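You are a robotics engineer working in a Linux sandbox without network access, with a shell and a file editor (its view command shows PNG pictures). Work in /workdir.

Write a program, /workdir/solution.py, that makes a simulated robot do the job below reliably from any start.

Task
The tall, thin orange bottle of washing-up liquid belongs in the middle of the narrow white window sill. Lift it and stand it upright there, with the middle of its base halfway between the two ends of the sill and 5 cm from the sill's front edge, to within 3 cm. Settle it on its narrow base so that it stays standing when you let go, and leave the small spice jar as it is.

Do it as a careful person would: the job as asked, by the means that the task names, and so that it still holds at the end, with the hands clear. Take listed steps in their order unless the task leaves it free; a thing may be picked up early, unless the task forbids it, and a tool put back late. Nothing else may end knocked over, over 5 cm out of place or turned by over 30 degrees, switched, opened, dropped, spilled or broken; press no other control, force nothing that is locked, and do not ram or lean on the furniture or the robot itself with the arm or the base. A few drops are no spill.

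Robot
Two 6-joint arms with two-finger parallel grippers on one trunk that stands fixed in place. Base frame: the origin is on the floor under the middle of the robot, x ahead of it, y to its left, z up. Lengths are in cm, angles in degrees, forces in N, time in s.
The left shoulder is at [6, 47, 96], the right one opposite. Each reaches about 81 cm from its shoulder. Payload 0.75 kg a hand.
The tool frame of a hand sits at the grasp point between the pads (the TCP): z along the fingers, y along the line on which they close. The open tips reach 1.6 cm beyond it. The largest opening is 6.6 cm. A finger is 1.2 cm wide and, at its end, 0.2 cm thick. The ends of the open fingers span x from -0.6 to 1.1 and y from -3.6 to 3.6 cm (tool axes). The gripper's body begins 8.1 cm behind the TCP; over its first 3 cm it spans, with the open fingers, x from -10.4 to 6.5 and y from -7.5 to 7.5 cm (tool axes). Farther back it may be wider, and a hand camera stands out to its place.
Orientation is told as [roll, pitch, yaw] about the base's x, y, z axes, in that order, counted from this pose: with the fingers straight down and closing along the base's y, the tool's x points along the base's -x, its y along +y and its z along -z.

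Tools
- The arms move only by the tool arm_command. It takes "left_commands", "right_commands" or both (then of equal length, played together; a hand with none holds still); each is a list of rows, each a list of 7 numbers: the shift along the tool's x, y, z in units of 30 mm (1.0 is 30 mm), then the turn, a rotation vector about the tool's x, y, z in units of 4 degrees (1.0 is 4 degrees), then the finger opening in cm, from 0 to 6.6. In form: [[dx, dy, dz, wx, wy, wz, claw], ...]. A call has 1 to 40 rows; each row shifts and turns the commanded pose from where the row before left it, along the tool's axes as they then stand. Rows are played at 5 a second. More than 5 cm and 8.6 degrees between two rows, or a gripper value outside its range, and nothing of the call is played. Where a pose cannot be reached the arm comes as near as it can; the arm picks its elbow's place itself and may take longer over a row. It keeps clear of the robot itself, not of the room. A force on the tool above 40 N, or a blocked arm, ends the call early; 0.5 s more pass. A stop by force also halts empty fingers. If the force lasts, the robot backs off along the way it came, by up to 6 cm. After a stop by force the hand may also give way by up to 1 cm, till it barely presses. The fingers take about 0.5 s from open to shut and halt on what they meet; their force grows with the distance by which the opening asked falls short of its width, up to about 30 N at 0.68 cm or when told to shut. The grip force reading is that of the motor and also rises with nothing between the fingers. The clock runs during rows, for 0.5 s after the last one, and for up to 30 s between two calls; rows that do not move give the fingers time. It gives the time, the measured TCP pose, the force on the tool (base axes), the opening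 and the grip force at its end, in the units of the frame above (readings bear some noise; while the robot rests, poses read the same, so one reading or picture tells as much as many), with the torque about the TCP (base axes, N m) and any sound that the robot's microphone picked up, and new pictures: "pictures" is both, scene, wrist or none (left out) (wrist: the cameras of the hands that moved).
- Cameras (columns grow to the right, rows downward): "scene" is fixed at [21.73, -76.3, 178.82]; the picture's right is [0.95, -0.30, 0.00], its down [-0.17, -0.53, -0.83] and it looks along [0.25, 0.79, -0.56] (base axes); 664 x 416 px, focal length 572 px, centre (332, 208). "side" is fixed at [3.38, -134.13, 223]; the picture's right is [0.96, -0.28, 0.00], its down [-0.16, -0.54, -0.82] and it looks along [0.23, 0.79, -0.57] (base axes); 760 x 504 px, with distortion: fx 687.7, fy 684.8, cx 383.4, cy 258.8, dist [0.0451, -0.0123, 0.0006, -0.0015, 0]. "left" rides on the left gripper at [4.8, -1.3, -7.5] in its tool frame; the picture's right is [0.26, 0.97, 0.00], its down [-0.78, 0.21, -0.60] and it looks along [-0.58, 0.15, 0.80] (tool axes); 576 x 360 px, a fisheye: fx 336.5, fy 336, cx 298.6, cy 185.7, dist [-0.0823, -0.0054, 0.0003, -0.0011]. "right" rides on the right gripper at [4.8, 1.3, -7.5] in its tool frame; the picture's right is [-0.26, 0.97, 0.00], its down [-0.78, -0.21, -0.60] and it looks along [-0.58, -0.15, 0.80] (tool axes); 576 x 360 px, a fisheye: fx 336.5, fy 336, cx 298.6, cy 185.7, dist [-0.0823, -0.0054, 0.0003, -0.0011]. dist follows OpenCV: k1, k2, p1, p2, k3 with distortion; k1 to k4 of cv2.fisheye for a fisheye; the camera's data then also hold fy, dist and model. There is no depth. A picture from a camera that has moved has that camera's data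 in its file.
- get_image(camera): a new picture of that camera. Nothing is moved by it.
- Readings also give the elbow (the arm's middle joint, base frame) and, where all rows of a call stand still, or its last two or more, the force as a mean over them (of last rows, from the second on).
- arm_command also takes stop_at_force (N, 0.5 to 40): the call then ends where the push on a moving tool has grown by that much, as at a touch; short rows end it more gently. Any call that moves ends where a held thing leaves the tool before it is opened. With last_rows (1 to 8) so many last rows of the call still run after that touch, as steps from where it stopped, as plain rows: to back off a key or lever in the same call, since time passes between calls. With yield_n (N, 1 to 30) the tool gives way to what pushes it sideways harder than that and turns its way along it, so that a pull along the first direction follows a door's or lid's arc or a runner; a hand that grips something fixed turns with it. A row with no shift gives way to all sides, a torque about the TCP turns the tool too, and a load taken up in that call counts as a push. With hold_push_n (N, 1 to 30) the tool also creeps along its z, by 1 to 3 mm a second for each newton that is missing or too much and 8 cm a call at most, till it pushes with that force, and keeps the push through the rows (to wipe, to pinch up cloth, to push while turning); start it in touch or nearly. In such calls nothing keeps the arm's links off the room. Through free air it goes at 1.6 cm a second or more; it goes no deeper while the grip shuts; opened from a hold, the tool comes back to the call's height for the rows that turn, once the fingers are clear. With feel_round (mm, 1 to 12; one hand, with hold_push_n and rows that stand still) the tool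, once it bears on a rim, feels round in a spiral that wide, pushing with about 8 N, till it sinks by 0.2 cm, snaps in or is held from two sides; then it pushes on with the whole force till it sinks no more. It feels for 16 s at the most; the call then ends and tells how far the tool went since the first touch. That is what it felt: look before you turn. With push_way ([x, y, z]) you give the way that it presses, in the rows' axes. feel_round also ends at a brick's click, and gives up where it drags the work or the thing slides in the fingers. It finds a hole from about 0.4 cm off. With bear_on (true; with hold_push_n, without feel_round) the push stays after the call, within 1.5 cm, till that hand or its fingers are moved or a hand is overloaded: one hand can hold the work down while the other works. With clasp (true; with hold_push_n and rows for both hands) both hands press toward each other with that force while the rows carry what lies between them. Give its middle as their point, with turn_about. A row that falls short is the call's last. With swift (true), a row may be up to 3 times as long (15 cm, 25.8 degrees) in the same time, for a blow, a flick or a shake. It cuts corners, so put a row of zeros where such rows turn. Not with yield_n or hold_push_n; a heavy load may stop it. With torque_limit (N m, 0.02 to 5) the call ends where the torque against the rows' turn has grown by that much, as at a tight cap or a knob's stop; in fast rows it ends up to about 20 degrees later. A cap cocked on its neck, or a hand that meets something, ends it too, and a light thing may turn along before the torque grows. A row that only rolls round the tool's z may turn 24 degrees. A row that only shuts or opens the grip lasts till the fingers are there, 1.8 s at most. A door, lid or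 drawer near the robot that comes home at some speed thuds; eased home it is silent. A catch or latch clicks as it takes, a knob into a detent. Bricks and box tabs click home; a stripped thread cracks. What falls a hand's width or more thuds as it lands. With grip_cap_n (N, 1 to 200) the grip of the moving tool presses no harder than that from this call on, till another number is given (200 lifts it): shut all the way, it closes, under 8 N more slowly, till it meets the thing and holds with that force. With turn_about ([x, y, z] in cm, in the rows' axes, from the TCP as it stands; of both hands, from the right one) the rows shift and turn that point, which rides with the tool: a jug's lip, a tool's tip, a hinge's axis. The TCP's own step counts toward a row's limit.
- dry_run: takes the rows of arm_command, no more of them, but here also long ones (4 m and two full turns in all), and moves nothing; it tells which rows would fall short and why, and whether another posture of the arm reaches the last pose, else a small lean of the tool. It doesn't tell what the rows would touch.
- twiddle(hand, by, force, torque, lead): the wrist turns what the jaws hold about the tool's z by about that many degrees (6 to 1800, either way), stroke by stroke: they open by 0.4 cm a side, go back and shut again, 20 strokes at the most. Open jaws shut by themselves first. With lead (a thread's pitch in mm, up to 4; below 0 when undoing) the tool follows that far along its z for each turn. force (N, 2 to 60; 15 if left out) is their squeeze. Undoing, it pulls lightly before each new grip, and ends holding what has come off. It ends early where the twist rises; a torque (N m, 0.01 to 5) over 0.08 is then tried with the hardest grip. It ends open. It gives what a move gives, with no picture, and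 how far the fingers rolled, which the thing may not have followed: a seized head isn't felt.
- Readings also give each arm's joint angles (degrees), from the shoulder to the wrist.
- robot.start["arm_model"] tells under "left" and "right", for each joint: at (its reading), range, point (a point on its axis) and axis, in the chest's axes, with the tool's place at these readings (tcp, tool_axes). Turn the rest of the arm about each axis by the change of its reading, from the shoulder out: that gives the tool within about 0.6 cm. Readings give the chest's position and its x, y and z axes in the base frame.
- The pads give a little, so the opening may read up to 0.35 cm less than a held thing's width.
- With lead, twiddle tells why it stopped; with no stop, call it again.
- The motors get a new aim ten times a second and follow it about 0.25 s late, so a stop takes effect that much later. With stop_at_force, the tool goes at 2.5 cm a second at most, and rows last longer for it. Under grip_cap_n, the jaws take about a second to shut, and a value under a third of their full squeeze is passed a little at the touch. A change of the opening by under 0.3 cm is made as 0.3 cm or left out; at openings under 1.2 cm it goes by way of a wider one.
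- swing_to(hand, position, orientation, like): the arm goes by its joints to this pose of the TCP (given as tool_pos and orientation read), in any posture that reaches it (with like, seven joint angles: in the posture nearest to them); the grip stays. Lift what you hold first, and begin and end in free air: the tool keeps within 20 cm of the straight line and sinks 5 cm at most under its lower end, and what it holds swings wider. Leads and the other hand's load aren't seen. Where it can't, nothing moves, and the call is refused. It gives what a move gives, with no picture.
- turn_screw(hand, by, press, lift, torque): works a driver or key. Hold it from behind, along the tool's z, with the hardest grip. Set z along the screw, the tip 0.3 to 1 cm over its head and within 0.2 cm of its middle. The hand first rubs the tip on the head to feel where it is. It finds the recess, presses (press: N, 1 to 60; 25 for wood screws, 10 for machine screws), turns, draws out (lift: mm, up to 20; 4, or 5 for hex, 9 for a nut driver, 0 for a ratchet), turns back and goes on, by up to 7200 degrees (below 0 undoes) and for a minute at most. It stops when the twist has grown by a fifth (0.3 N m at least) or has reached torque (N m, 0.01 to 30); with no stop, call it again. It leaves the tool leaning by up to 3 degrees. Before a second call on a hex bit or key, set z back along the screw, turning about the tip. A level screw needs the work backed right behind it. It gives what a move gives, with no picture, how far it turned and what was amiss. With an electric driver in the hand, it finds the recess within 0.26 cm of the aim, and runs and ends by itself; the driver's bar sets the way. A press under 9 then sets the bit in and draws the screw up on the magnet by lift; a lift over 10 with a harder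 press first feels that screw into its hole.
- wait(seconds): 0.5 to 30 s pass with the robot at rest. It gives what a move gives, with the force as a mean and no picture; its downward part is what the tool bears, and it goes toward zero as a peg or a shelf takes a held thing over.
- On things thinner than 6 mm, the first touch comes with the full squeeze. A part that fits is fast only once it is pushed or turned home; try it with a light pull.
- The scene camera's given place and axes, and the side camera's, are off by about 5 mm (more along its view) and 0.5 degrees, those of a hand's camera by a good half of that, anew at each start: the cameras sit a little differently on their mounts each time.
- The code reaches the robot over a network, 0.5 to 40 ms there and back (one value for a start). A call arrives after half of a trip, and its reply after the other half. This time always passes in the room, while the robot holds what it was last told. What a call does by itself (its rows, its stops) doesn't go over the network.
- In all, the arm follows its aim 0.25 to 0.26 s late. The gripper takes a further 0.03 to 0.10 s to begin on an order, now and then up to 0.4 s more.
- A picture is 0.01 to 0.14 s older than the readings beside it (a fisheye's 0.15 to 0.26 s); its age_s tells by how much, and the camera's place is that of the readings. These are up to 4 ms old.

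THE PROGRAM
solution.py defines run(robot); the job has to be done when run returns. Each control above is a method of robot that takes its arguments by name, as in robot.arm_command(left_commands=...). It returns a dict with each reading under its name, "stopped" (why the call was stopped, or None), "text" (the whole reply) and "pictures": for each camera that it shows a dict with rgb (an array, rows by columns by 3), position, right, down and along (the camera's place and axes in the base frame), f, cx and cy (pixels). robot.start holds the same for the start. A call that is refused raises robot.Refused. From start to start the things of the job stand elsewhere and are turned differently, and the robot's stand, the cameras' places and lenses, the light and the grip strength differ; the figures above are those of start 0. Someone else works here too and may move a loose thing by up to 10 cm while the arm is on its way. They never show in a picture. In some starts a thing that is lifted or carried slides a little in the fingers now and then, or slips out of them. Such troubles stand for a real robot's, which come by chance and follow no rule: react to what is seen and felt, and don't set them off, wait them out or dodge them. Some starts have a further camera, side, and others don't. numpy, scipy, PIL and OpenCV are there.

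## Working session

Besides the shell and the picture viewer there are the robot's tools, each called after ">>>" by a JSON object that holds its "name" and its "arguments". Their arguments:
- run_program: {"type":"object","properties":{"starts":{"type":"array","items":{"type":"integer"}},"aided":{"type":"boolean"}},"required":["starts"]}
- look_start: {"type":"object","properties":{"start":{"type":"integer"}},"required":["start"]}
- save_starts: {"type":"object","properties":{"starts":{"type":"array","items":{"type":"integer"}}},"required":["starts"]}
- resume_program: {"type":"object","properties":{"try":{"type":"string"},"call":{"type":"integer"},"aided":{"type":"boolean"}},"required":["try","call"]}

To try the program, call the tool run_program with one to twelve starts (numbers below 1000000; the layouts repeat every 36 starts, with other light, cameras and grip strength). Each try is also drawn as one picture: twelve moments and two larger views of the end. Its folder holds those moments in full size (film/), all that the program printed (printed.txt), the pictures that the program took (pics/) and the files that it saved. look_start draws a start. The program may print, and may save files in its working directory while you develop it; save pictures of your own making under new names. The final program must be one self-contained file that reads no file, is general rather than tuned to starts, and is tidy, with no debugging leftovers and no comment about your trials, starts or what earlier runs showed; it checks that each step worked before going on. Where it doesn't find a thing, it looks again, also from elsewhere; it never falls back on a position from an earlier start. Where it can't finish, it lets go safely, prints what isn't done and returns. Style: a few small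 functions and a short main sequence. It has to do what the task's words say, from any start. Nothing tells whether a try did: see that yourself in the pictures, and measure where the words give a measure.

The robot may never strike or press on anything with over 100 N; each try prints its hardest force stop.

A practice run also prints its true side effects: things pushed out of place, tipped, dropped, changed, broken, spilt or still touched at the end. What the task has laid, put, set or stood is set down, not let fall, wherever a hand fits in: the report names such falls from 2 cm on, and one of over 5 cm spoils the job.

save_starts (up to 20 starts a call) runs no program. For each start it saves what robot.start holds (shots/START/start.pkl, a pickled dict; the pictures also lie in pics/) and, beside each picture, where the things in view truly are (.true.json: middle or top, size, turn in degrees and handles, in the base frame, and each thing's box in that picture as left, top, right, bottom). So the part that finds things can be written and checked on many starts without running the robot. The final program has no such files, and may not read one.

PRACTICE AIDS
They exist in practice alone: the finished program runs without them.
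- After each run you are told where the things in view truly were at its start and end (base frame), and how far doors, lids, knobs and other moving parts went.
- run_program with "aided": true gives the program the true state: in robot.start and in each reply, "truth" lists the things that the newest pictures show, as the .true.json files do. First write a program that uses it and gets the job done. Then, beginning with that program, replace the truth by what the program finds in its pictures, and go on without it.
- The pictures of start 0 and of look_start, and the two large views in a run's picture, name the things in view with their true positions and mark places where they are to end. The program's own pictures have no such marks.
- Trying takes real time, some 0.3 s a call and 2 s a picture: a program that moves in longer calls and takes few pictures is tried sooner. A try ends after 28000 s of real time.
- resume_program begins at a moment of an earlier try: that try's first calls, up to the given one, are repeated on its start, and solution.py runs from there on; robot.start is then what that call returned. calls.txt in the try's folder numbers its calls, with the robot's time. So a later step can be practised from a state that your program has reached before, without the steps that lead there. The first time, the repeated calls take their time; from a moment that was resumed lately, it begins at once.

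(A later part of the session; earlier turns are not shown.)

>>> {"name": "run_program", "arguments": {"starts": [542,579,619,659,697,734,771,810,847,884,922,959]}}

```text
start 542: the program ran to its end; ended at 118 s after 95 calls; force stops 0; side effects: none; picture: runs/019_start542/film.png
truly, at the start (base frame, cm): washing-up liquid middle [37.5, -3.4, 114.1], turned 164.0 degrees; fourth window sill top [40.0, -15.0, 103.0], turned -90.0 degrees; lid middle [38.0, 22.4, 112.4], turned 90.0 degrees; spice jar middle [38.0, 22.4, 108.0], turned 90.0 degrees; second window handle middle [42.9, -19.4, 142.7], turned to 0.0 degrees (shut 0.0, open 90.0)
truly, at the end (base frame, cm): washing-up liquid middle [39.6, -14.8, 114.1], turned 153.0 degrees; fourth window sill top [40.0, -15.0, 103.0], turned -90.0 degrees; lid middle [38.0, 22.4, 112.4], turned 90.0 degrees; lid middle [39.6, -14.8, 124.4], turned 153.0 degrees; spice jar middle [38.0, 22.4, 108.0], turned 90.0 degrees; second window handle middle [42.9, -19.4, 142.7], turned to 0.0 degrees (shut 0.0, open 90.0)
truly, parts that move: second window handle turns from 0 (shut) to 90 (open) degrees: 0 at the start, 0 to 0 on the way, 0 at the end
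Done: the bottle stands 0.3 cm from its place.

start 579: the program ran to its end; ended at 113 s after 91 calls; force stops 0; side effects: none; picture: runs/019_start579/film.png
truly, at the start (base frame, cm): washing-up liquid middle [39.3, -14.4, 114.1], turned 6.0 degrees; fourth window sill top [40.0, -10.0, 103.0], turned -90.0 degrees; lid middle [38.0, 20.0, 112.4], turned 90.0 degrees; spice jar middle [38.0, 20.0, 108.0], turned 90.0 degrees; lid middle [39.3, -14.4, 124.4], turned 6.0 degrees; second window handle middle [42.9, -14.4, 142.7], turned to 0.0 degrees (shut 0.0, open 90.0)
truly, at the end (base frame, cm): washing-up liquid middle [39.0, -9.7, 114.1], turned 11.0 degrees; fourth window sill top [40.0, -10.0, 103.0], turned -90.0 degrees; lid middle [38.0, 20.0, 112.4], turned 90.0 degrees; spice jar middle [38.0, 20.0, 108.0], turned 90.0 degrees; lid middle [39.0, -9.7, 124.4], turned 11.0 degrees; second window handle middle [42.9, -14.4, 142.7], turned to 0.0 degrees (shut 0.0, open 90.0)
truly, parts that move: second window handle turns from 0 (shut) to 90 (open) degrees: 0 at the start, 0 to 0 on the way, 0 at the end; second window sash turns from 0 (shut) to 80 (open) degrees: 0 at the start, 0 to 0 on the way, 0 at the end
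Done: the bottle stands 0.6 cm from its place.

start 619: the program ran to its end; ended at 184 s after 154 calls; force stops 0; side effects: none; picture: runs/019_start619/film.png
truly, at the start (base frame, cm): washing-up liquid middle [47.1, 23.4, 114.1], turned -93.0 degrees; fourth window sill top [45.0, -10.0, 103.0], turned -90.0 degrees; lid middle [43.0, 46.4, 112.4], turned 90.0 degrees; spice jar middle [43.0, 46.4, 108.0], turned 90.0 degrees; lid middle [47.1, 23.4, 124.4], turned -93.0 degrees
truly, at the end (base frame, cm): washing-up liquid middle [44.3, -10.3, 114.1], turned -124.0 degrees; fourth window sill top [45.0, -10.0, 103.0], turned -90.0 degrees; lid middle [43.0, 46.4, 112.4], turned 90.0 degrees; lid middle [44.3, -10.3, 124.4], turned -124.0 degrees; spice jar middle [43.0, 46.4, 108.0], turned 90.0 degrees; second window handle middle [47.9, -14.4, 142.7], turned to 0.0 degrees (shut 0.0, open 90.0)
truly, parts that move: second window handle turns from 0 (shut) to 90 (open) degrees: 0 at the start, 0 to 0 on the way, 0 at the end
Done: the bottle stands 0.3 cm from its place.

start 659: the program ran to its end; ended at 122 s after 97 calls; force stops 0; side effects: none; picture: runs/019_start659/film.png
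truly, at the start (base frame, cm): washing-up liquid middle [42.8, 10.1, 114.1], turned 60.0 degrees; fourth window sill top [40.0, -10.0, 103.0], turned -90.0 degrees; lid middle [38.0, 23.1, 112.4], turned 90.0 degrees; spice jar middle [38.0, 23.1, 108.0], turned 90.0 degrees; lid middle [42.8, 10.1, 124.4], turned 60.0 degrees; second window handle middle [42.9, -14.4, 142.7], turned to 0.0 degrees (shut 0.0, open 90.0)
truly, at the end (base frame, cm): washing-up liquid middle [38.9, -10.2, 114.1], turned 37.0 degrees; fourth window sill top [40.0, -10.0, 103.0], turned -90.0 degrees; lid middle [38.0, 23.1, 112.4], turned 90.0 degrees; spice jar middle [38.0, 23.1, 108.0], turned 90.0 degrees; lid middle [38.9, -10.2, 124.4], turned 37.0 degrees; second window handle middle [42.9, -14.4, 142.7], turned to 0.0 degrees (shut 0.0, open 90.0)
truly, parts that move: second window handle turns from 0 (shut) to 90 (open) degrees: 0 at the start, 0 to 0 on the way, 0 at the end
Done: the bottle stands 0.5 cm from its place.

start 697: the program ran to its end; ended at 160 s after 136 calls; force stops 0; side effects: dish soap tipped; picture: runs/019_start697/film.png
truly, at the start (base frame, cm): washing-up liquid middle [42.1, 10.0, 114.1], turned -173.0 degrees; lid middle [38.0, 28.1, 112.4], turned 90.0 degrees; spice jar middle [38.0, 28.1, 108.0], turned 90.0 degrees; lid middle [42.1, 10.0, 124.4], turned -173.0 degrees; second window handle middle [42.9, -14.4, 142.7], turned to 0.0 degrees (shut 0.0, open 90.0)
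truly, at the end (base frame, cm): washing-up liquid middle [40.2, -4.0, 105.5], turned 177.0 degrees; fourth window sill top [40.0, -10.0, 103.0], turned -90.0 degrees; lid middle [38.0, 28.1, 112.4], turned 90.0 degrees; spice jar middle [38.0, 28.1, 108.0], turned 90.0 degrees; lid middle [39.5, -14.3, 105.5], turned 177.0 degrees; second window handle middle [42.9, -14.4, 142.7], turned to 0.0 degrees (shut 0.0, open 90.0)
truly, parts that move: second window handle turns from 0 (shut) to 90 (open) degrees: 0 at the start, 0 to 0 on the way, 0 at the end
Starting over: the left arm was stopped: stopped in row 1 (left hand): the held thing left the tool; the commanded pose is now the measured one.
Not done: the bottle was not found standing on the sill.

start 734: the program ran to its end; ended at 186 s after 157 calls; force stops 0; side effects: none; picture: runs/019_start734/film.png
truly, at the start (base frame, cm): washing-up liquid middle [42.4, 13.4, 114.1], turned 137.0 degrees; fourth window sill top [45.0, -15.0, 103.0], turned -90.0 degrees; lid middle [43.0, 26.9, 112.4], turned 90.0 degrees; spice jar middle [43.0, 26.9, 108.0], turned 90.0 degrees; lid middle [42.4, 13.4, 124.4], turned 137.0 degrees; second window handle middle [47.9, -19.4, 142.7], turned to 0.0 degrees (shut 0.0, open 90.0)
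truly, at the end (base frame, cm): washing-up liquid middle [43.5, -14.9, 114.1], turned 115.0 degrees; fourth window sill top [45.0, -15.0, 103.0], turned -90.0 degrees; lid middle [43.0, 26.9, 112.4], turned 90.0 degrees; lid middle [43.5, -14.9, 124.4], turned 115.0 degrees; spice jar middle [43.0, 26.9, 108.0], turned 90.0 degrees; second window handle middle [47.9, -19.4, 142.7], turned to 0.0 degrees (shut 0.0, open 90.0)
truly, parts that move: second window handle turns from 0 (shut) to 90 (open) degrees: 0 at the start, 0 to 0 on the way, 0 at the end
Done: the bottle stands 0.4 cm from its place.

start 771: the program ran to its end; ended at 114 s after 91 calls; force stops 0; side effects: none; picture: runs/019_start771/film.png
truly, at the start (base frame, cm): washing-up liquid middle [46.3, 6.2, 114.1], turned -131.0 degrees; fourth window sill top [45.0, -5.0, 103.0], turned -90.0 degrees; lid middle [43.0, 29.4, 112.4], turned 90.0 degrees; spice jar middle [43.0, 29.4, 108.0], turned 90.0 degrees; lid middle [46.3, 6.2, 124.4], turned -131.0 degrees
truly, at the end (base frame, cm): washing-up liquid middle [44.0, -4.5, 114.1], turned -138.0 degrees; fourth window sill top [45.0, -5.0, 103.0], turned -90.0 degrees; lid middle [43.0, 29.4, 112.4], turned 90.0 degrees; spice jar middle [43.0, 29.4, 108.0], turned 90.0 degrees; lid middle [44.0, -4.5, 124.4], turned -138.0 degrees
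truly, parts that move: second window handle turns from 0 (shut) to 90 (open) degrees: 0 at the start, 0 to 0 on the way, 0 at the end
Done: the bottle stands 0.4 cm from its place.

start 810: the program ran to its end; ended at 121 s after 96 calls; force stops 0; side effects: none; picture: runs/019_start810/film.png
truly, at the start (base frame, cm): washing-up liquid middle [42.8, -0.7, 114.1], turned 58.0 degrees; fourth window sill top [45.0, -10.0, 103.0], turned -90.0 degrees; lid middle [43.0, 26.1, 112.4], turned 90.0 degrees; spice jar middle [43.0, 26.1, 108.0], turned 90.0 degrees
truly, at the end (base frame, cm): washing-up liquid middle [43.4, -9.5, 114.1], turned 52.0 degrees; fourth window sill top [45.0, -10.0, 103.0], turned -90.0 degrees; lid middle [43.0, 26.1, 112.4], turned 90.0 degrees; spice jar middle [43.0, 26.1, 108.0], turned 90.0 degrees; lid middle [43.4, -9.5, 124.4], turned 52.0 degrees; second window handle middle [47.9, -14.4, 142.7], turned to 0.0 degrees (shut 0.0, open 90.0)
truly, parts that move: second window handle turns from 0 (shut) to 90 (open) degrees: 0 at the start, 0 to 0 on the way, 0 at the end
Done: the bottle stands 0.4 cm from its place.

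start 847: the program ran to its end; ended at 190 s after 157 calls; force stops 0; side effects: none; picture: runs/019_start847/film.png
truly, at the start (base frame, cm): washing-up liquid middle [39.7, 13.8, 114.1], turned 58.0 degrees; fourth window sill top [40.0, -15.0, 103.0], turned -90.0 degrees; lid middle [38.0, 39.5, 112.4], turned 90.0 degrees; spice jar middle [38.0, 39.5, 108.0], turned 90.0 degrees; lid middle [39.7, 13.8, 124.4], turned 58.0 degrees; second window handle middle [42.9, -19.4, 142.7], turned to 0.0 degrees (shut 0.0, open 90.0)
truly, at the end (base frame, cm): washing-up liquid middle [38.8, -15.4, 114.1], turned 35.0 degrees; fourth window sill top [40.0, -15.0, 103.0], turned -90.0 degrees; lid middle [38.8, -15.4, 124.4], turned 35.0 degrees; lid middle [38.0, 39.5, 112.4], turned 90.0 degrees; spice jar middle [38.0, 39.5, 108.0], turned 90.0 degrees; second window handle middle [42.9, -19.4, 142.7], turned to 0.0 degrees (shut 0.0, open 90.0)
truly, parts that move: second window handle turns from 0 (shut) to 90 (open) degrees: 0 at the start, 0 to 0 on the way, 0 at the end
Done: the bottle stands 0.5 cm from its place.

start 884: the program ran to its end; ended at 118 s after 96 calls; force stops 0; side effects: none; picture: runs/019_start884/film.png
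truly, at the start (base frame, cm): washing-up liquid middle [48.2, 6.6, 114.1], turned -86.0 degrees; fourth window sill top [45.0, -5.0, 103.0], turned -90.0 degrees; lid middle [43.0, 36.2, 112.4], turned 90.0 degrees; spice jar middle [43.0, 36.2, 108.0], turned 90.0 degrees; lid middle [48.2, 6.6, 124.4], turned -86.0 degrees
truly, at the end (base frame, cm): washing-up liquid middle [44.0, -5.0, 114.1], turned -96.0 degrees; fourth window sill top [45.0, -5.0, 103.0], turned -90.0 degrees; lid middle [43.0, 36.2, 112.4], turned 90.0 degrees; spice jar middle [43.0, 36.2, 108.0], turned 90.0 degrees; lid middle [44.0, -5.0, 124.4], turned -96.0 degrees
truly, parts that move: second window handle turns from 0 (shut) to 90 (open) degrees: 0 at the start, 0 to 0 on the way, 0 at the end
Done: the bottle stands 0.5 cm from its place.

start 922: the program ran to its end; ended at 119 s after 96 calls; force stops 0; side effects: none; picture: runs/019_start922/film.png
truly, at the start (base frame, cm): washing-up liquid middle [37.8, -1.5, 114.1], turned 98.0 degrees; fourth window sill top [40.0, -10.0, 103.0], turned -90.0 degrees; lid middle [38.0, 20.3, 112.4], turned 90.0 degrees; spice jar middle [38.0, 20.3, 108.0], turned 90.0 degrees; second window handle middle [42.9, -14.4, 142.7], turned to 0.0 degrees (shut 0.0, open 90.0)
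truly, at the end (base frame, cm): washing-up liquid middle [39.5, -10.0, 114.1], turned 91.0 degrees; fourth window sill top [40.0, -10.0, 103.0], turned -90.0 degrees; lid middle [38.0, 20.3, 112.4], turned 90.0 degrees; spice jar middle [38.0, 20.3, 108.0], turned 90.0 degrees; lid middle [39.5, -10.0, 124.4], turned 91.0 degrees; second window handle middle [42.9, -14.4, 142.7], turned to 0.0 degrees (shut 0.0, open 90.0)
truly, parts that move: second window handle turns from 0 (shut) to 90 (open) degrees: 0 at the start, 0 to 0 on the way, 0 at the end
Done: the bottle stands 0.2 cm from its place.

start 959: the program ran to its end; ended at 163 s after 132 calls; force stops 0; side effects: none; picture: runs/019_start959/film.png
truly, at the start (base frame, cm): washing-up liquid middle [48.2, 7.4, 114.1], turned 163.0 degrees; fourth window sill top [45.0, -5.0, 103.0], turned -90.0 degrees; lid middle [43.0, 27.0, 112.4], turned 90.0 degrees; spice jar middle [43.0, 27.0, 108.0], turned 90.0 degrees; lid middle [48.2, 7.4, 124.4], turned 163.0 degrees
truly, at the end (base frame, cm): washing-up liquid middle [43.9, -4.2, 114.1], turned 152.0 degrees; fourth window sill top [45.0, -5.0, 103.0], turned -90.0 degrees; lid middle [43.0, 27.0, 112.4], turned 90.0 degrees; spice jar middle [43.0, 27.0, 108.0], turned 90.0 degrees; lid middle [43.9, -4.2, 124.4], turned 152.0 degrees
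truly, parts that move: second window handle turns from 0 (shut) to 90 (open) degrees: 0 at the start, 0 to 0 on the way, 0 at the end
Starting over: the left arm was stopped: stopped in row 1 (left hand): the held thing left the tool; the commanded pose is now the measured one.
Done: the bottle stands 0.2 cm from its place.
```

View /workdir/runs/019_start697/film.png

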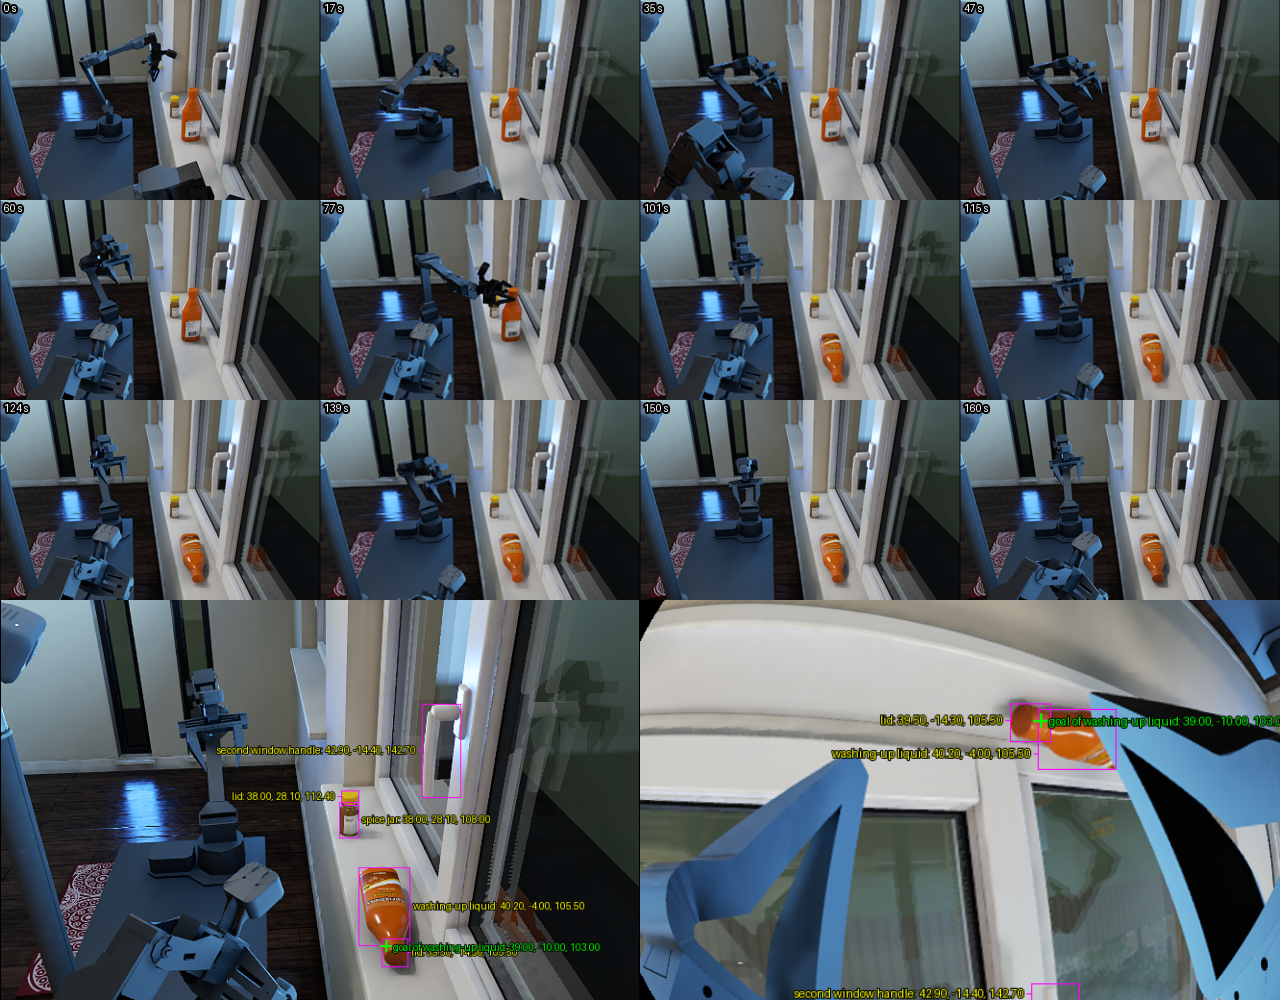

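```bash
cd /workdir && cat solution.py
```

```text
"""Stand the orange bottle of washing-up liquid in the middle of the window sill.

The sill's front edge and its two ends are measured in the pictures. The bottle is taken by its
round cap with a level hand, carried low over the sill and set down by feel; where one arm can't
reach both places, it is stood in between for the other. Lengths are in cm, angles in degrees.
"""
from collections import namedtuple
from contextlib import suppress
from itertools import product

import cv2
import numpy as np
from scipy.ndimage import gaussian_filter1d
from scipy.optimize import least_squares
from scipy.spatial.transform import Rotation

# The job
FROM_EDGE = 5.0
CLOSE_ENOUGH = 1.5
MOVED = 2.5  # a bottle seen this far from where it was has been moved
LIFT, LEAST_LIFT = 3.0, 1.7
LONGEST_STEP = 4.0
ROUNDS = 25

# The things
BOTTLE_HEIGHT, BOTTLE_RADIUS, CAP_RADIUS = 22.6, 3.9, 1.9
GRIP_BELOW_TOP, GRIP_LEEWAY = 2.1, 0.9
JAR_HEIGHT, JAR_RADIUS = 10.3, 2.2
SILL_THICKNESS, SILL_LENGTH = 2.5, 128.8
FAR = 999.0
WINDOW = np.array([  # boxes to keep clear of, from the middle of the sill's front edge
    [[19.0, -FAR, -FAR], [FAR, FAR, FAR]],    # glass
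    [[14.2, -FAR, -FAR], [FAR, 3.4, FAR]],    # mullion
    [[12.2, -FAR, -FAR], [FAR, -1.0, FAR]],   # sash
    [[14.2, 56.5, -FAR], [FAR, FAR, FAR]],    # frame
    [[6.0, 62.0, -FAR], [FAR, FAR, FAR]],     # wall, left
    [[6.0, -FAR, -FAR], [FAR, -62.0, FAR]],   # wall, right
    [[7.0, -5.5, 31.0], [FAR, -3.1, 46.0]]])  # handle

# The robot; points are in the tool's axes, for the finger on the +y side
OPEN = 6.6
HAND_LENGTH, EASY_REACH, FULL_REACH = 20.0, 56.0, 59.0
MIRROR = np.array([1, -1, 1])
FINGER_CORNER = np.array([0.75, 3.33, 1.6])
FINGER = np.array([FINGER_CORNER, [-0.6, 3.3, 1.6], [-3.0, 3.3, -5.5], [-3.0, 9.0, -7.0],
                   [2.2, 7.0, -6.0], [2.0, 3.3, -3.0]])
HAND = np.array([[0, 3.6, 1.6], [0, 4.6, -1], [0, 5.8, -4], [-3.5, 7.5, -8.1], [-10.4, 2.5, -8.1]])
HAND = np.vstack([HAND, HAND * MIRROR])

DOWN = np.diag([-1.0, 1.0, -1.0])
HIGH, MIDDLE, LOW = (70, 129), (52, 121), (45, 112)  # dip and height of a drawn-in hand
SWEEPS = (  # perches and outward headings from which to look at the sill, till it is found
    ((HIGH, -45), (HIGH, -10), (HIGH, 30), (LOW, 45), (LOW, 5), (LOW, -40)),
    ((MIDDLE, -60), (MIDDLE, -20), (MIDDLE, 20), (MIDDLE, 55)),
    ((LOW, 60), (LOW, 25), (LOW, -20), (HIGH, 10)))
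SEARCH = (  # perches from which to look for the bottle, and how far left of where it is expected
    (MIDDLE, 0), (MIDDLE, 0), (LOW, 0), (MIDDLE, 20), (MIDDLE, -20), (LOW, 40), (LOW, -40), (MIDDLE, 0))
JOINT_DOUBT = np.radians([1, 1, 1, 1, 3, 3, 3])

Route = namedtuple('Route', 'cost arm spots')


class Trouble(Exception):
    """A step that can't be done."""


def unit(v):
    return v / np.linalg.norm(v, axis=-1, keepdims=True)


def bearing(v):
    return np.degrees(np.arctan2(v[..., 1], v[..., 0]))


# ---------------------------------------------------------------- seeing

class View:
    """A picture and its camera; `hidden` marks the pixels that fingers may cover."""

    def __init__(self, picture):
        self.rgb = np.asarray(picture['rgb'], np.float32)
        self.pos = np.array(picture['position'], float)
        axes = np.column_stack([picture['right'], picture['down'], picture['along']])
        self.axes = Rotation.from_matrix(axes).as_matrix()
        self.lens = np.array([[picture['f'], 0, picture['cx']],
                              [0, picture.get('fy', picture['f']), picture['cy']], [0, 0, 1.0]])
        self.dist = np.array(picture.get('dist', np.zeros(5)), float)
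        self.model = cv2.fisheye if picture.get('model') == 'fisheye' else cv2
        self.hidden = np.zeros(self.rgb.shape[:2], np.uint8)

    def pixels(self, points):
        q = (points.reshape(-1, 1, 3) - self.pos) @ self.axes
        q[..., 2] = np.maximum(q[..., 2], 0.05 * np.linalg.norm(q, axis=-1))
        px = self.model.projectPoints(q, np.zeros(3), np.zeros(3), self.lens, self.dist)[0]
        return px.reshape(points.shape[:-1] + (2,))

    def rays(self, px):
        flat = self.model.undistortPoints(px.reshape(-1, 1, 2).astype(float), self.lens, self.dist)
        q = np.column_stack([flat[:, 0], np.ones(len(flat))])
        return unit(q @ self.axes.T).reshape(px.shape[:-1] + (3,))

    def sample(self, image, points):
        """The image's values at these points of the room; nan where they are out of sight."""
        px = self.pixels(points).reshape(len(points), -1, 2).astype(np.float32)
        image = np.where(self.hidden, np.nan, image).astype(np.float32)
        values = cv2.remap(image, px, None, cv2.INTER_LINEAR, borderValue=np.nan)
        return values.reshape(points.shape[:-1])


class HandView(View):
    """A picture from a hand that was read at one pose and truly has another."""

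    def __init__(self, picture, read_pose, true_pose, offset):
        super().__init__(picture)
        self.tcp, self.tool = true_pose
        self.pos = self.tcp + self.tool @ ((self.pos - read_pose[0]) @ read_pose[1] + offset)
        self.axes = self.tool @ read_pose[1].T @ self.axes
        for finger in (FINGER, FINGER * MIRROR):
            points = np.linspace(finger[:, None], finger[None], 8).reshape(-1, 3)
            outline = cv2.convexHull(self.pixels(self.tcp + points @ self.tool.T).astype(np.int32))
            cv2.fillConvexPoly(self.hidden, outline, 1)
        self.hidden = cv2.dilate(self.hidden, np.ones((13, 13)))


def orange(rgb):
    red, green, blue = np.moveaxis(cv2.GaussianBlur(rgb, (0, 0), 0.8), 2, 0)
    return (red > 1.55 * green + 6) & (red > 1.9 * blue + 6)


def close_up_mask(rgb):
    """The bottle in a close view, where glare leaves parts of it merely redder than the room."""
    redness = cv2.cvtColor(cv2.GaussianBlur(rgb, (0, 0), 1.2) / 255, cv2.COLOR_RGB2LAB)[..., 1]
    mask = orange(rgb) | (redness > np.percentile(redness, 30) + 11)
    mask = cv2.morphologyEx(mask.astype(np.uint8), cv2.MORPH_OPEN, np.ones((3, 3)))
    return cv2.morphologyEx(mask, cv2.MORPH_CLOSE, np.ones((11, 11)))


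def yellow(rgb):
    red, green, blue = np.moveaxis(cv2.GaussianBlur(rgb, (0, 0), 0.8), 2, 0)
    return (red < 1.5 * green) & (red > 0.95 * green) & (green > 1.6 * blue + 15)


def straight_edges(view):
    """The ends of the picture's straight edges as rays, and the edges' lengths in pixels."""
    grey = cv2.GaussianBlur(np.sqrt(view.rgb.mean(2) * 255), (0, 0), 0.7).astype(np.uint8)
    found = cv2.createLineSegmentDetector(cv2.LSD_REFINE_STD, 0.8, 0.6, 0.7).detect(grey)[0]
    if found is None:
        return np.zeros((0, 2, 3)), np.zeros(0)
    ends = found.reshape(-1, 2, 2)
    length = np.linalg.norm(ends[:, 1] - ends[:, 0], axis=1)
    column, row = np.clip(ends.mean(1), 0, np.array(grey.shape[::-1]) - 1).astype(int).T
    keep = (length > 8) & (view.hidden[row, column] == 0)
    return view.rays(ends)[keep], length[keep]


def slants(edges):
    """By how much (radians) each edge misses running along x, y and z."""
    normal = unit(np.cross(edges[:, 0], edges[:, 1]))
    return normal / np.sqrt(np.maximum(1 - unit(edges.sum(1)) ** 2, 0.02))


def square_up(view, doubt):
    """Turn the view till the room's edges run along the base's axes."""
    edges, length = straight_edges(view)
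    blur = np.hypot(2.2 / length ** 1.5, 0.002)
    turn = np.zeros(3)

    def turned(by):
        return edges @ Rotation.from_rotvec(by).as_matrix().T

    for gate in (3 * doubt, 1.5 * doubt, 0.7 * doubt, 0.02, 0.01):
        slant = np.abs(slants(turned(turn)))
        used = np.flatnonzero((slant.min(1) < gate + 2 * blur) & (length > 15))

        def misfit(by):
            miss = slants(turned(by))[used, slant[used].argmin(1)] / np.hypot(blur[used], gate / 5)
            return np.r_[np.sign(miss) * np.sqrt(2 * np.log1p(miss ** 2 / 2)), by / doubt]

        turn = least_squares(misfit, turn).x
    edges = turned(turn)
    along = (np.abs(slants(edges)[:, 1]) < 0.03 + 3 * blur) & (edges[:, 1, 1] < edges[:, 0, 1])
    view.ledges = edges[along], length[along]  # edges along the wall that are lighter above
    view.turn = turn
    view.axes = Rotation.from_rotvec(turn).as_matrix() @ view.axes
    return view


def elevation(v):
    """The angle of a direction as seen along the wall."""
    return np.degrees(np.arctan2(v[..., 2], v[..., 0]))


def find_front_edge(views):
    """The x and z at which all views agree on the upper and lower edge of the sill's front."""
    grid = np.stack(np.meshgrid(np.arange(25, 80, 0.15), 0, np.arange(80, 120, 0.15)), -1).reshape(-1, 3)
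    angles = np.arange(-180, 180, 0.05)
    votes = np.zeros(len(grid))
    for view in views:
        edges, length = view.ledges
        spread = (0.8 if view.model is cv2.fisheye else 0.4) / 0.05
        seen = np.histogram(elevation(edges.sum(1)), angles, weights=length)[0]
        seen = np.tanh(gaussian_filter1d(seen, spread, output=float) * spread / 120)
        for depth in (0, SILL_THICKNESS):
            votes += np.interp(elevation(grid - [0, 0, depth] - view.pos), angles[1:] - 0.025, seen)
    return grid[votes.argmax()]


def find_ends(views, front):
    """The y between which the front edge shows, or None unless bare wall is seen beyond both."""
    ys = np.arange(-150, 150, 0.2)
    line = front + ys[:, None] * [0, 1, 0]
    found, looked = np.zeros(len(ys)), np.zeros(len(ys))
    for view in views:
        edges, shows = view.ledges[0], np.zeros(len(ys), bool)
        for depth in (0, SILL_THICKNESS):
            to = front - [0, 0, depth] - view.pos
            away = np.hypot(to[0], to[2])
            on = np.radians(np.abs(elevation(edges.sum(1)) - elevation(to))) * away < 1.0
            spans = view.pos[1] + away * edges[on, :, 1] / np.hypot(edges[on, :, 0], edges[on, :, 2])
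            shows |= ((ys > spans[:, 1:]) & (ys < spans[:, :1])).any(0)
        visible = np.isfinite(view.sample(view.hidden, line - [0, 0, SILL_THICKNESS / 2]))
        weight = visible / np.linalg.norm(line - view.pos, axis=1) ** 4
        found += weight * shows
        looked += weight
    total = np.cumsum(np.where(looked > 0, found / (looked + 1e-30) - 0.4, 0))
    span, slack = int(SILL_LENGTH / 0.2), 50
    start = slack + (total[slack + span:-slack] - total[slack:-slack - span]).argmax()
    right = start - slack + total[start - slack:start + slack].argmin()
    left = start + span - slack + total[start + span - slack:start + span + slack].argmax()
    if looked[right - 10:right].all() and looked[left:left + 10].all():
        return ys[right], ys[left] + 0.2
    return None


def find_lid(views, sill, colour, height, body=0.0):
    """The spot on the sill of an upright thing with a round lid of this colour, and the views
    that show it there. The colour has to go on for `body` below the lid's top."""
    masks = [cv2.GaussianBlur(colour(view.rgb).astype(np.float32), (0, 0), 1.0) for view in views]
    inside = [(u, -h) for u in (-1.5, -0.75, 0, 0.75, 1.5) for h in (0.7, 1.4)]
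    inside += [(u, -h) for u in (-1, 0, 1) for h in np.arange(3, body, 2)]
    outside = [(u, -0.8) for u in (-3.2, -2.8, -2.4, 2.4, 2.8, 3.2)] + [(-1, 3), (1, 3)]
    across, up = np.array(inside + outside).T
    spot = sill + [8, 0, 0]
    for reach_x, reach_y, step in ((9, SILL_LENGTH / 2, 0.75), (1.2, 1.2, 0.1)):
        offsets = np.meshgrid(np.arange(-reach_x, reach_x, step), np.arange(-reach_y, reach_y, step), 0)
        spots = spot + np.stack(offsets, -1).reshape(-1, 3)
        scores = []
        for view, mask in zip(views, masks):
            side = unit(np.cross(spots - view.pos, [0, 0, 1]))
            points = spots[:, None] + across[:, None] * side[:, None] + (height + up)[:, None] * [0, 0, 1]
            values = np.nan_to_num(view.sample(mask, points), nan=0.4)
            scores.append((values[:, :len(inside)].mean(1) - values[:, len(inside):].mean(1)).clip(0))
        total = np.sum(np.square(scores), 0)
        spot = spots[total >= total.max() - 0.03].mean(0) if step < 0.5 else spots[total.argmax()]
    return spot, [view for view, score in zip(views, scores) if score[total.argmax()] > 0.55]


def find_cap_top(view, expected):
    """The middle of the cap's top from its outline in a close view, and the direction of the
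    sight line, along which that is unsure; None if there is no cap."""
    outlines = cv2.findContours(close_up_mask(view.rgb), cv2.RETR_EXTERNAL, cv2.CHAIN_APPROX_NONE)[0]
    outline = max(outlines, key=cv2.contourArea, default=None)
    if outline is None or cv2.contourArea(outline) < 800:
        return None
    rays = view.rays(outline[:, 0])
    slope = rays[:, 2] / np.hypot(rays[:, 0], rays[:, 1])
    angle, rim = bearing(rays), np.sort(slope)[-8]
    middle = np.median(angle[slope > 0.97 * rim])
    distance = np.linalg.norm((expected - view.pos)[:2])
    for _ in range(4):
        top = rim * (distance - CAP_RADIUS + 0.15)
        band = np.abs(slope * np.sqrt(distance ** 2 - CAP_RADIUS ** 2) - (top - 1.1)) < 0.6
        left, right = angle[band & (angle > middle)], angle[band & (angle < middle)]
        if min(len(left), len(right)) < 6:
            return None
        left, right = np.percentile(left, 60), np.percentile(right, 40)
        middle, distance = (left + right) / 2, CAP_RADIUS / np.sin(np.radians(left - right) / 2)
    way = np.array([np.cos(np.radians(middle)), np.sin(np.radians(middle)), rim])
    return view.pos + distance * way - [0, 0, rim * (CAP_RADIUS - 0.15)], unit(way)


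def cap_depth(view):
    """How far the top of a cap that is between the fingers stands above the TCP."""
    pixels = np.argwhere(close_up_mask(view.rgb))[::7, ::-1]
    if len(pixels) < 100:
        return -FAR
    rays = view.rays(pixels) @ view.tool
    eye = (view.pos - view.tcp) @ view.tool
    points = eye + rays * (-CAP_RADIUS - eye[2]) / rays[:, 2:]
    heights = -points[np.abs(points[:, 1]) < 1, 0]
    return np.percentile(heights, 99.5) if len(heights) > 100 else -FAR


def find_finger_corner(redness, near, side):
    """The pixel of a fingertip's corner: the top of the dark blue patch around `near`."""
    corner = np.maximum(near.round().astype(int) - 40, 0)
    patch = redness[corner[1]:corner[1] + 80, corner[0]:corner[0] + 80]
    dark = patch < 0.41 * (np.percentile(patch, 10) + np.median(patch[:12]))
    count, labels, stats, _ = cv2.connectedComponentsWithStats(dark.astype(np.uint8))
    if count < 2:
        return near
    rows, columns = np.nonzero(labels == 1 + stats[1:, cv2.CC_STAT_AREA].argmax())
    first = np.argsort(rows + 0.3 * side * columns)[:3]
    return corner + [columns[first].mean(), rows[first].mean()]


def camera_offset(views):
    """By how much a hand's camera sits off its given place (tool axes), told by the fingertips."""
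    redness = np.median([(v.rgb[..., 0] + 4) ** 2 / (v.rgb[..., 2] + 4) for v in views], 0)
    redness = cv2.GaussianBlur(redness, (0, 0), 0.8)
    view = views[-1]
    tips = view.tcp + np.array([FINGER_CORNER, FINGER_CORNER * MIRROR]) @ view.tool.T
< truncated lines 313-333 >
...aw = np.zeros(7), np.zeros(3), OPEN
        self.note(robot.start)
        self.aim, self.aim_tool = self.read

    def levers(self, joints):
        """How the tool turns and how it shifts for each radian of each joint."""
        axes, points = np.array(self.model['axis']), np.vstack([self.model['point'], self.model['tcp']])
        for j, change in enumerate(np.subtract(joints, self.model['at'])):
            turn = Rotation.from_rotvec(axes[j] * change, degrees=True)
            axes[j:], points[j:] = turn.apply(axes[j:]), points[j] + turn.apply(points[j:] - points[j])
        return axes, np.cross(axes, points[-1] - points[:-1])

    def read_pose(self, reply):
        turn = Rotation.from_euler('xyz', reply[self.side + '_orientation'], degrees=True)
        return np.array(reply[self.side + '_tool_pos']), turn.as_matrix() @ DOWN

    def true_pose(self, reply):
        """The place that is read in the rest pose is taken as true."""
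        tcp, tool = self.read_pose(reply)
        turns, shifts = self.levers(reply[self.side + '_joint angles'])
        tcp = tcp + self.bias @ (shifts - self.levers(self.model['at'])[1])
        return tcp, Rotation.from_rotvec(self.bias @ turns).as_matrix() @ tool

    def note(self, reply):
        self.tcp, self.tool = self.true_pose(reply)
        self.read, self.width = self.read_pose(reply), reply[self.side + '_width']

    def view(self, reply):
        return HandView(reply['pictures'][self.side], self.read_pose(reply), self.true_pose(reply), self.offset)

    def gauge(self, replies):
        """Work out the camera's offset and the joints' bias from pictures of the room."""
        self.bias, self.offset = np.zeros(7), np.zeros(3)
        self.offset = camera_offset([self.view(reply) for reply in replies])
        seen = np.array([square_up(self.view(reply), 0.06).turn for reply in replies])
        turns = np.array([self.levers(reply[self.side + '_joint angles'])[0] for reply in replies])
        self.bias = least_squares(lambda bias: np.r_[(bias @ turns - seen).ravel() / 0.006, bias / JOINT_DOUBT],
                                  self.bias, loss='soft_l1').x

    def play(self, steps, **options):
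        rows = [[*map(float, step), self.claw] for step in steps]
        reply = self.robot.arm_command(**{self.side + '_commands': rows}, **options)
        self.note(reply)
        if reply['stopped']:
            self.aim, self.aim_tool = self.read
            raise Trouble(f'the {self.side} arm was stopped: {reply["stopped"]}')
        return reply

    def move(self, tcp, tool=None, pace=2.5, **options):
        """Command this pose, `pace` cm a row, with the wrist going straight."""
        tool = self.aim_tool if tool is None else tool
        turn = Rotation.from_matrix(self.aim_tool.T @ tool).as_rotvec()
        wrist = self.aim - HAND_LENGTH * self.aim_tool[:, 2]
        way = tcp - HAND_LENGTH * tool[:, 2] - wrist
        count = int((np.linalg.norm(way) + HAND_LENGTH * np.linalg.norm(turn)) / pace) + 1
        steps = []
        for row in range(1, count + 1):
            axes = self.aim_tool @ Rotation.from_rotvec(turn / count).as_matrix()
            place = wrist + way * row / count + HAND_LENGTH * axes[:, 2]
            steps.append([*(place - self.aim) @ self.aim_tool / 3, *np.degrees(turn) / count / 4])
            self.aim, self.aim_tool = place, axes
        return [self.play(steps[first:first + 40], **options) for first in range(0, count, 40)][-1]

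    def steer(self, tcp, tool, pace=1.0, **options):
        """Move the command by what the hand lacks to this pose, which makes up for its sag."""
        return self.move(self.aim + tcp - self.tcp, tool @ self.tool.T @ self.aim_tool, pace, **options)

    def grip(self, claw, rows=4):
        self.claw = claw
        self.play(np.zeros((rows, 6)))

    def look(self):
        return self.play(np.zeros((1, 6)), pictures='wrist')

    def draw_in(self, perch, heading=None):
        """Bring the wrist in over the shoulder, then turn to the heading."""
        dip, height = perch
        now = bearing(self.aim - HAND_LENGTH * self.aim_tool[:, 2] - self.shoulder)
        heading = now if heading is None else heading
        for way in np.linspace(now, heading, int(abs(heading - now) / 50) + 2):
            tool = hand_axes(way, dip)
            out = 5 * hand_axes(way)[:, 2] + HAND_LENGTH * tool[:, 2]
            tcp = np.r_[(self.shoulder + out)[:2], height]
            if np.linalg.norm(tcp - self.aim) > 0.1:
                self.move(tcp, tool)

    def look_from(self, perch, heading):
        self.draw_in(perch, heading)
        return self.look()


# ---------------------------------------------------------------- finding

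def fixed_views(robot):
    cameras = [name for name in ('scene', 'side') if name in robot.start['pictures']]
    return [square_up(View(robot.get_image(camera=name)['pictures'][name]), 0.012) for name in cameras]


def hand_views(arm, replies):
    return [square_up(arm.view(reply), 0.012) for reply in replies]


def survey(robot, arms):
    """The middle of the sill's front edge. The same pictures serve to gauge the arms."""
    replies = {arm: [] for arm in arms}
    for arm in arms:
        arm.move(arm.aim - [6, 0, 0])
    for sweeps in SWEEPS:
        views = []
        for arm in arms:
            replies[arm] += [arm.look_from(perch, arm.outward * heading) for perch, heading in sweeps]
            arm.gauge(replies[arm])
            views += hand_views(arm, replies[arm])
        front = find_front_edge(views + fixed_views(robot))
        ends = find_ends(views, front)
        if ends and abs(ends[1] - ends[0] - SILL_LENGTH) < 3.5:
            return np.array([front[0], np.mean(ends), front[2]])
    raise Trouble('the window sill was not found')


def locate(robot, arms, sill, near):
    """Where the bottle and the jar (None if unseen) stand. The hands look toward `near` first."""
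    for perch, shift in SEARCH:
        views = []
        for arm in arms:
            heading = bearing(near + [0, shift, 0] - arm.shoulder) - 7 * arm.outward
            views += hand_views(arm, [arm.look_from(perch, heading)])
        views += fixed_views(robot)
        bottle, seen = find_lid(views, sill, orange, BOTTLE_HEIGHT, body=8)
        bearings = [bearing(bottle - view.pos) for view in seen]
        if len(seen) > 1 and np.ptp(bearings) > 30:
            jar, seen = find_lid(views, sill, yellow, JAR_HEIGHT)
            return bottle, jar if seen else None
        near = bottle if seen else near
    raise Trouble('the bottle was not found standing on the sill')


# ---------------------------------------------------------------- planning

def best_heading(arm, sill, spot):
    """The cost and the heading of the easiest hold on a bottle at this spot.

    The hand is bent aside from the forearm, as a straight wrist can't turn it every way."""
    tcp = spot + [0, 0, BOTTLE_HEIGHT - GRIP_BELOW_TOP + LIFT]
    choices = []
    for bend in range(12, 48, 2):
        heading = bearing(tcp - arm.shoulder) + bend * arm.outward
        tool = hand_axes(heading)
        reach = np.linalg.norm(tcp - HAND_LENGTH * tool[:, 2] - arm.shoulder)
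        points = (tcp + HAND @ tool.T - sill)[:, None]
        room = np.linalg.norm(points - points.clip(WINDOW[:, 0], WINDOW[:, 1]), axis=2).min()
        cost = ((bend - 24) / 30) ** 2 + max(reach - EASY_REACH, 0) ** 2 + max(3 - room, 0) ** 2
        choices.append((cost if reach < FULL_REACH and room > 0.3 else np.inf, heading))
    return min(choices)


def waypoints(*stops):
    """Spots on the straight lines between the stops, closer together where each line begins."""
    marks = np.cumsum(np.minimum(0.5 * np.arange(1, 50), LONGEST_STEP))
    spots = [stops[0]]
    for stop in stops[1:]:
        start, length = spots[-1], np.linalg.norm(stop - spots[-1])
        if length > 0.3:
            spots += [start + mark / length * (stop - start) for mark in marks[marks < length]] + [stop]
    return spots


def jar_cost(spots, jar):
    """Nothing for a route that keeps well clear of the jar, infinite for one that runs into it."""
    gaps = [FAR] if jar is None else np.linalg.norm(spots - jar, axis=1)
    touching = BOTTLE_RADIUS + JAR_RADIUS
    return np.inf if min(gaps) < min(touching, gaps[0] - 0.5) else max(touching + 2 - min(gaps), 0) ** 2


def plan(arms, sill, bottle, jar, goal):
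    """The easiest route: out from the back of the sill, then along it to the goal, or to a spot
    between the arms from where the other one can go on."""
    between = np.array([goal[0] - 1, np.mean([arm.shoulder[1] for arm in arms]), goal[2]])
    routes = []
    for (arm, other), end, share in product((arms, arms[::-1]), (goal, between), (0, 0.2, 0.4)):
        corner = np.array([min(bottle[0], goal[0] + 2), bottle[1] + share * (end - bottle)[1], goal[2]])
        spots = waypoints(bottle, corner, end)
        cost = share + jar_cost(spots, jar) + max(best_heading(arm, sill, spot)[0] for spot in spots)
        if end is between:
            cost += 2 + max(best_heading(other, sill, spot)[0] for spot in (between, goal))
        routes.append(Route(cost, arm, spots))
    route = min(routes, key=lambda route: route.cost)
    if route.cost == np.inf:
        raise Trouble('there is no clear way within reach from the bottle to its place')
    return route


# ---------------------------------------------------------------- handling

def holds(arm):
    return arm.claw == 0 and abs(arm.width - 2 * CAP_RADIUS) < 1.2


def holds_well(arm, reply):
    """Whether the cap is held and the reply's picture shows it at the right depth in the fingers."""
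    return holds(arm) and abs(cap_depth(arm.view(reply)) - GRIP_BELOW_TOP) < GRIP_LEEWAY


def short_of_cap(top, tool, gap):
    """The point of the slightly rising way in that lies `gap` short of the grip on the cap."""
    return top - [0, 0, GRIP_BELOW_TOP] - gap * (tool[:, 2] + [0, 0, 0.1])


def home_in(arm, top, tool, gaps):
    """Go for the cap step by step, looking after each; return where the sight lines put its top."""
    known = np.zeros((3, 3))
    for gap in gaps:
        arm.steer(short_of_cap(top, tool, gap), tool)
        view = arm.view(arm.look())
        seen, way = find_cap_top(view, top) or (None, None)
        if seen is None or np.linalg.norm(seen - top - 0.75 * (seen - top) @ way * way) > MOVED:
            raise Trouble('the bottle is no longer where it was')
        weight = (np.eye(3) - 0.98 * np.outer(way, way)) / np.linalg.norm(seen - view.pos) ** 2
        known += weight
        top = top + np.linalg.solve(known, weight @ (seen - top))
    return top


def grasp(arm, sill, bottle):
    """Come at the cap from in front of the sill and shut the fingers on it."""
    tool = hand_axes(best_heading(arm, sill, bottle)[1])
    top = bottle + [0, 0, BOTTLE_HEIGHT]
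    far = max((bottle[0] - sill[0] + 4) / tool[0, 2], 12)
    gaps = (far, *np.arange(11, far - 2, 5)[::-1], 7, 4, 1.5, -0.2)
    start = short_of_cap(top, tool, far)
    arm.draw_in(MIDDLE, bearing(start - HAND_LENGTH * tool[:, 2] - arm.shoulder))
    arm.move(start, tool)
    top = home_in(arm, top, tool, gaps)
    if np.linalg.norm((top - bottle)[:2]) > MOVED:
        raise Trouble('the bottle is not quite where it was')
    arm.steer(short_of_cap(top, tool, gaps[-1]), tool)
    arm.grip(0.0)
    if not holds_well(arm, arm.look()):
        raise Trouble('the fingers missed the cap')


def carry(arm, sill, spots):
    """Lift the bottle and take it along the spots, upright, checking the hold at each. The first
    and last spot are steered to twice, to make up for the sag."""
    shift = (arm.tcp - spots[0]) @ hand_axes(bearing(arm.tool[:, 2]))
    for spot in [spots[0], *spots, spots[-1]]:
        tool = hand_axes(best_heading(arm, sill, spot)[1])
        tcp = spot + tool @ shift
        out = np.linalg.norm((tcp - HAND_LENGTH * tool[:, 2] - arm.shoulder)[:2])
        ceiling = arm.shoulder[2] + np.sqrt(max(EASY_REACH ** 2 - out ** 2, 0))
        tcp[2] = np.clip(ceiling, tcp[2] + LEAST_LIFT, tcp[2] + LIFT)
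        if not holds_well(arm, arm.steer(tcp, tool, pictures='wrist')):
            raise Trouble('the bottle has slid in the fingers')


def set_down(arm):
    """Lower the hand till it no longer follows its aim, because the sill bears the bottle. Then
    take the push off, so that the hand stays put, and open it slowly."""
    place, tool = arm.tcp[:2], hand_axes(bearing(arm.tool[:, 2]))
    heights = [arm.tcp[2]]
    while len(heights) < 6 or heights[-6] - heights[-1] > 0.3:
        arm.steer(np.r_[place, arm.tcp[2] - 0.5], tool, pace=0.3)
        heights.append(arm.tcp[2])
        if not holds(arm) or heights[0] - heights[-1] > 3 * LIFT:
            raise Trouble('the bottle was not felt to stand')
    arm.move(*arm.read, pace=0.5)
    for claw in (arm.width - 0.3, arm.width + 0.3, arm.width + 1.2):
        arm.grip(claw, rows=2)


def clear_hand(arm, sill):
    """Set down what the hand still holds, open it, and draw it back the way it points. It rises
    first, as the arm sags when it draws in and the bottle is wider further down."""
    if holds(arm):
        set_down(arm)
    arm.grip(OPEN)
    start, tool = arm.tcp, hand_axes(bearing(arm.tool[:, 2]))
    clear = np.clip((start[0] - sill[0] + 4) / tool[0, 2], 8, 25)
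    for back, up in ((0, 1.5), (0, 2), (0.7, 3), (2, 3), (4, 3), (clear, 3)):
        arm.steer(start - back * tool[:, 2] + [0, 0, up], tool)
    arm.draw_in(MIDDLE)


def move_bottle(arm, sill, spots):
    """Take the bottle from the first spot to the last, and tell whether that went well. The hand
    is cleared in any case, going on from where it is if it gets stopped."""
    try:
        grasp(arm, sill, spots[0])
        carry(arm, sill, spots)
        set_down(arm)
        return True
    except Trouble as why:
        print(f'Starting over: {why}.')
        return False
    finally:
        for _ in range(4):
            with suppress(Trouble):
                clear_hand(arm, sill)
                break
        else:
            raise Trouble(f'the {arm.side} hand could not be drawn back')


def run(robot):
    arms = [Arm(robot, 'left'), Arm(robot, 'right')]
    try:
        sill = survey(robot, arms)
        goal = sill + [FROM_EDGE, 0, 0]
        bottle, jar = locate(robot, arms, sill, goal)
        for _ in range(ROUNDS):
            _, arm, spots = plan(arms, sill, bottle, jar, goal)
            stood = move_bottle(arm, sill, spots)
            bottle, jar = locate(robot, arms, sill, spots[-1] if stood else bottle)
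            miss = np.linalg.norm(bottle - goal)
            if stood and miss < CLOSE_ENOUGH:
                print(f'Done: the bottle stands {miss:.1f} cm from its place.')
                return
        raise Trouble(f'the bottle was not set down in its place; it stands {miss:.1f} cm from there')
    except (Trouble, robot.Refused) as why:
        print(f'Not done: {why}.')
```

```bash
cd /workdir && ls runs/019_start697 runs/019_start697/pics | head -80; cut -c1-220 runs/019_start697/calls.txt | sed -n 1,140p
```

```text
runs/019_start697:
calls.txt
film
film.png
pics
printed.txt
solution.py

runs/019_start697/pics:
000_left.json
000_left.png
000_right.json
000_right.png
000_scene.json
000_scene.png
000_side.json
000_side.png
006_left.json
006_left.png
008_left.json
008_left.png
011_left.json
011_left.png
015_left.json
015_left.png
017_left.json
017_left.png
020_left.json
020_left.png
024_right.json
024_right.png
026_right.json
026_right.png
029_right.json
029_right.png
033_right.json
033_right.png
035_right.json
035_right.png
038_right.json
038_right.png
039_scene.json
039_scene.png
040_side.json
040_side.png
043_left.json
043_left.png
047_right.json
047_right.png
048_scene.json
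048_scene.png
049_side.json
049_side.png
051_left.json
051_left.png
053_right.json
053_right.png
054_scene.json
054_scene.png
055_side.json
055_side.png
060_left.json
060_left.png
062_left.json
062_left.png
065_left.json
065_left.png
067_left.json
067_left.png
069_left.json
069_left.png
072_left.json
072_left.png
075_left.json
075_left.png
076_left.json
076_left.png
078_left.json
078_left.png
079_left.json
1 1.2 s arm_command
2 2.3 s arm_command
3 4.9 s arm_command
4 7.0 s arm_command
5 7.7 s arm_command
6 9.7 s arm_command
7 10.4 s arm_command
8 12.4 s arm_command
9 13.1 s arm_command
10 16.3 s arm_command
11 17.4 s arm_command
12 18.2 s arm_command
13 20.1 s arm_command
14 20.9 s arm_command
15 23.0 s arm_command
16 23.8 s arm_command
17 26.9 s arm_command
18 29.2 s arm_command
19 30.0 s arm_command
20 31.9 s arm_command
21 32.7 s arm_command
22 34.6 s arm_command
23 35.4 s arm_command
24 38.5 s arm_command
25 39.9 s arm_command
26 40.6 s arm_command
27 42.6 s arm_command
28 43.3 s arm_command
29 45.7 s arm_command
30 46.4 s arm_command
31 47.1 s get_image
32 47.2 s get_image
33 49.2 s arm_command
34 50.8 s arm_command
35 51.5 s arm_command
36 53.6 s arm_command
37 54.7 s arm_command
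38 55.4 s arm_command
39 55.5 s get_image
40 55.7 s get_image
41 57.0 s arm_command
42 57.8 s arm_command
43 58.8 s arm_command
44 59.5 s arm_command
45 59.6 s get_image
46 59.7 s get_image
47 61.7 s arm_command
48 66.4 s arm_command
49 67.4 s arm_command
50 68.1 s arm_command
51 69.2 s arm_command
52 69.9 s arm_command
53 71.5 s arm_command
54 72.2 s arm_command
55 73.6 s arm_command
56 74.3 s arm_command
57 75.5 s arm_command
58 76.2 s arm_command
59 77.3 s arm_command
60 78.0 s arm_command
61 78.8 s arm_command
62 80.3 s arm_command
63 81.1 s arm_command
64 82.5 s arm_command
65 83.4 s arm_command
66 84.2 s arm_command
67 85.1 s arm_command
68 85.9 s arm_command
69 86.9 s arm_command
70 88.0 s arm_command
71 89.8 s arm_command
72 90.9 s arm_command
73 91.7 s arm_command
74 92.6 s arm_command
75 93.6 s arm_command
76 94.7 s arm_command
77 96.9 s arm_command
78 101.2 s arm_command
79 102.8 s arm_command
80 103.5 s arm_command
81 104.3 s arm_command
82 104.4 s get_image
83 104.5 s get_image
84 106.1 s arm_command
85 107.0 s arm_command
86 108.4 s arm_command
87 109.2 s arm_command
88 109.2 s get_image
89 109.4 s get_image
90 111.4 s arm_command
91 112.1 s arm_command
92 113.9 s arm_command
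93 114.7 s arm_command
94 115.4 s arm_command
95 115.5 s get_image
96 115.6 s get_image
97 117.6 s arm_command
98 119.0 s arm_command
99 119.7 s arm_command
100 121.5 s arm_command
101 123.0 s arm_command
102 123.7 s arm_command
103 123.8 s get_image
104 123.9 s get_image
105 125.5 s arm_command
106 126.3 s arm_command
107 127.9 s arm_command
108 129.6 s arm_command
109 130.4 s arm_command
110 130.5 s get_image
111 130.6 s get_image
112 132.6 s arm_command
113 134.3 s arm_command
114 135.1 s arm_command
115 137.0 s arm_command
116 138.7 s arm_command
117 140.6 s arm_command
118 141.3 s arm_command
119 141.4 s get_image
120 141.5 s get_image
121 143.3 s arm_command
122 144.0 s arm_command
123 146.4 s arm_command
124 148.8 s arm_command
125 149.5 s arm_command
126 149.6 s get_image
127 149.7 s get_image
128 151.8 s arm_command
129 152.9 s arm_command
130 153.7 s arm_command
131 155.5 s arm_command
132 157.3 s arm_command
133 159.1 s arm_command
134 159.8 s arm_command
135 159.9 s get_image
136 160.0 s get_image
```

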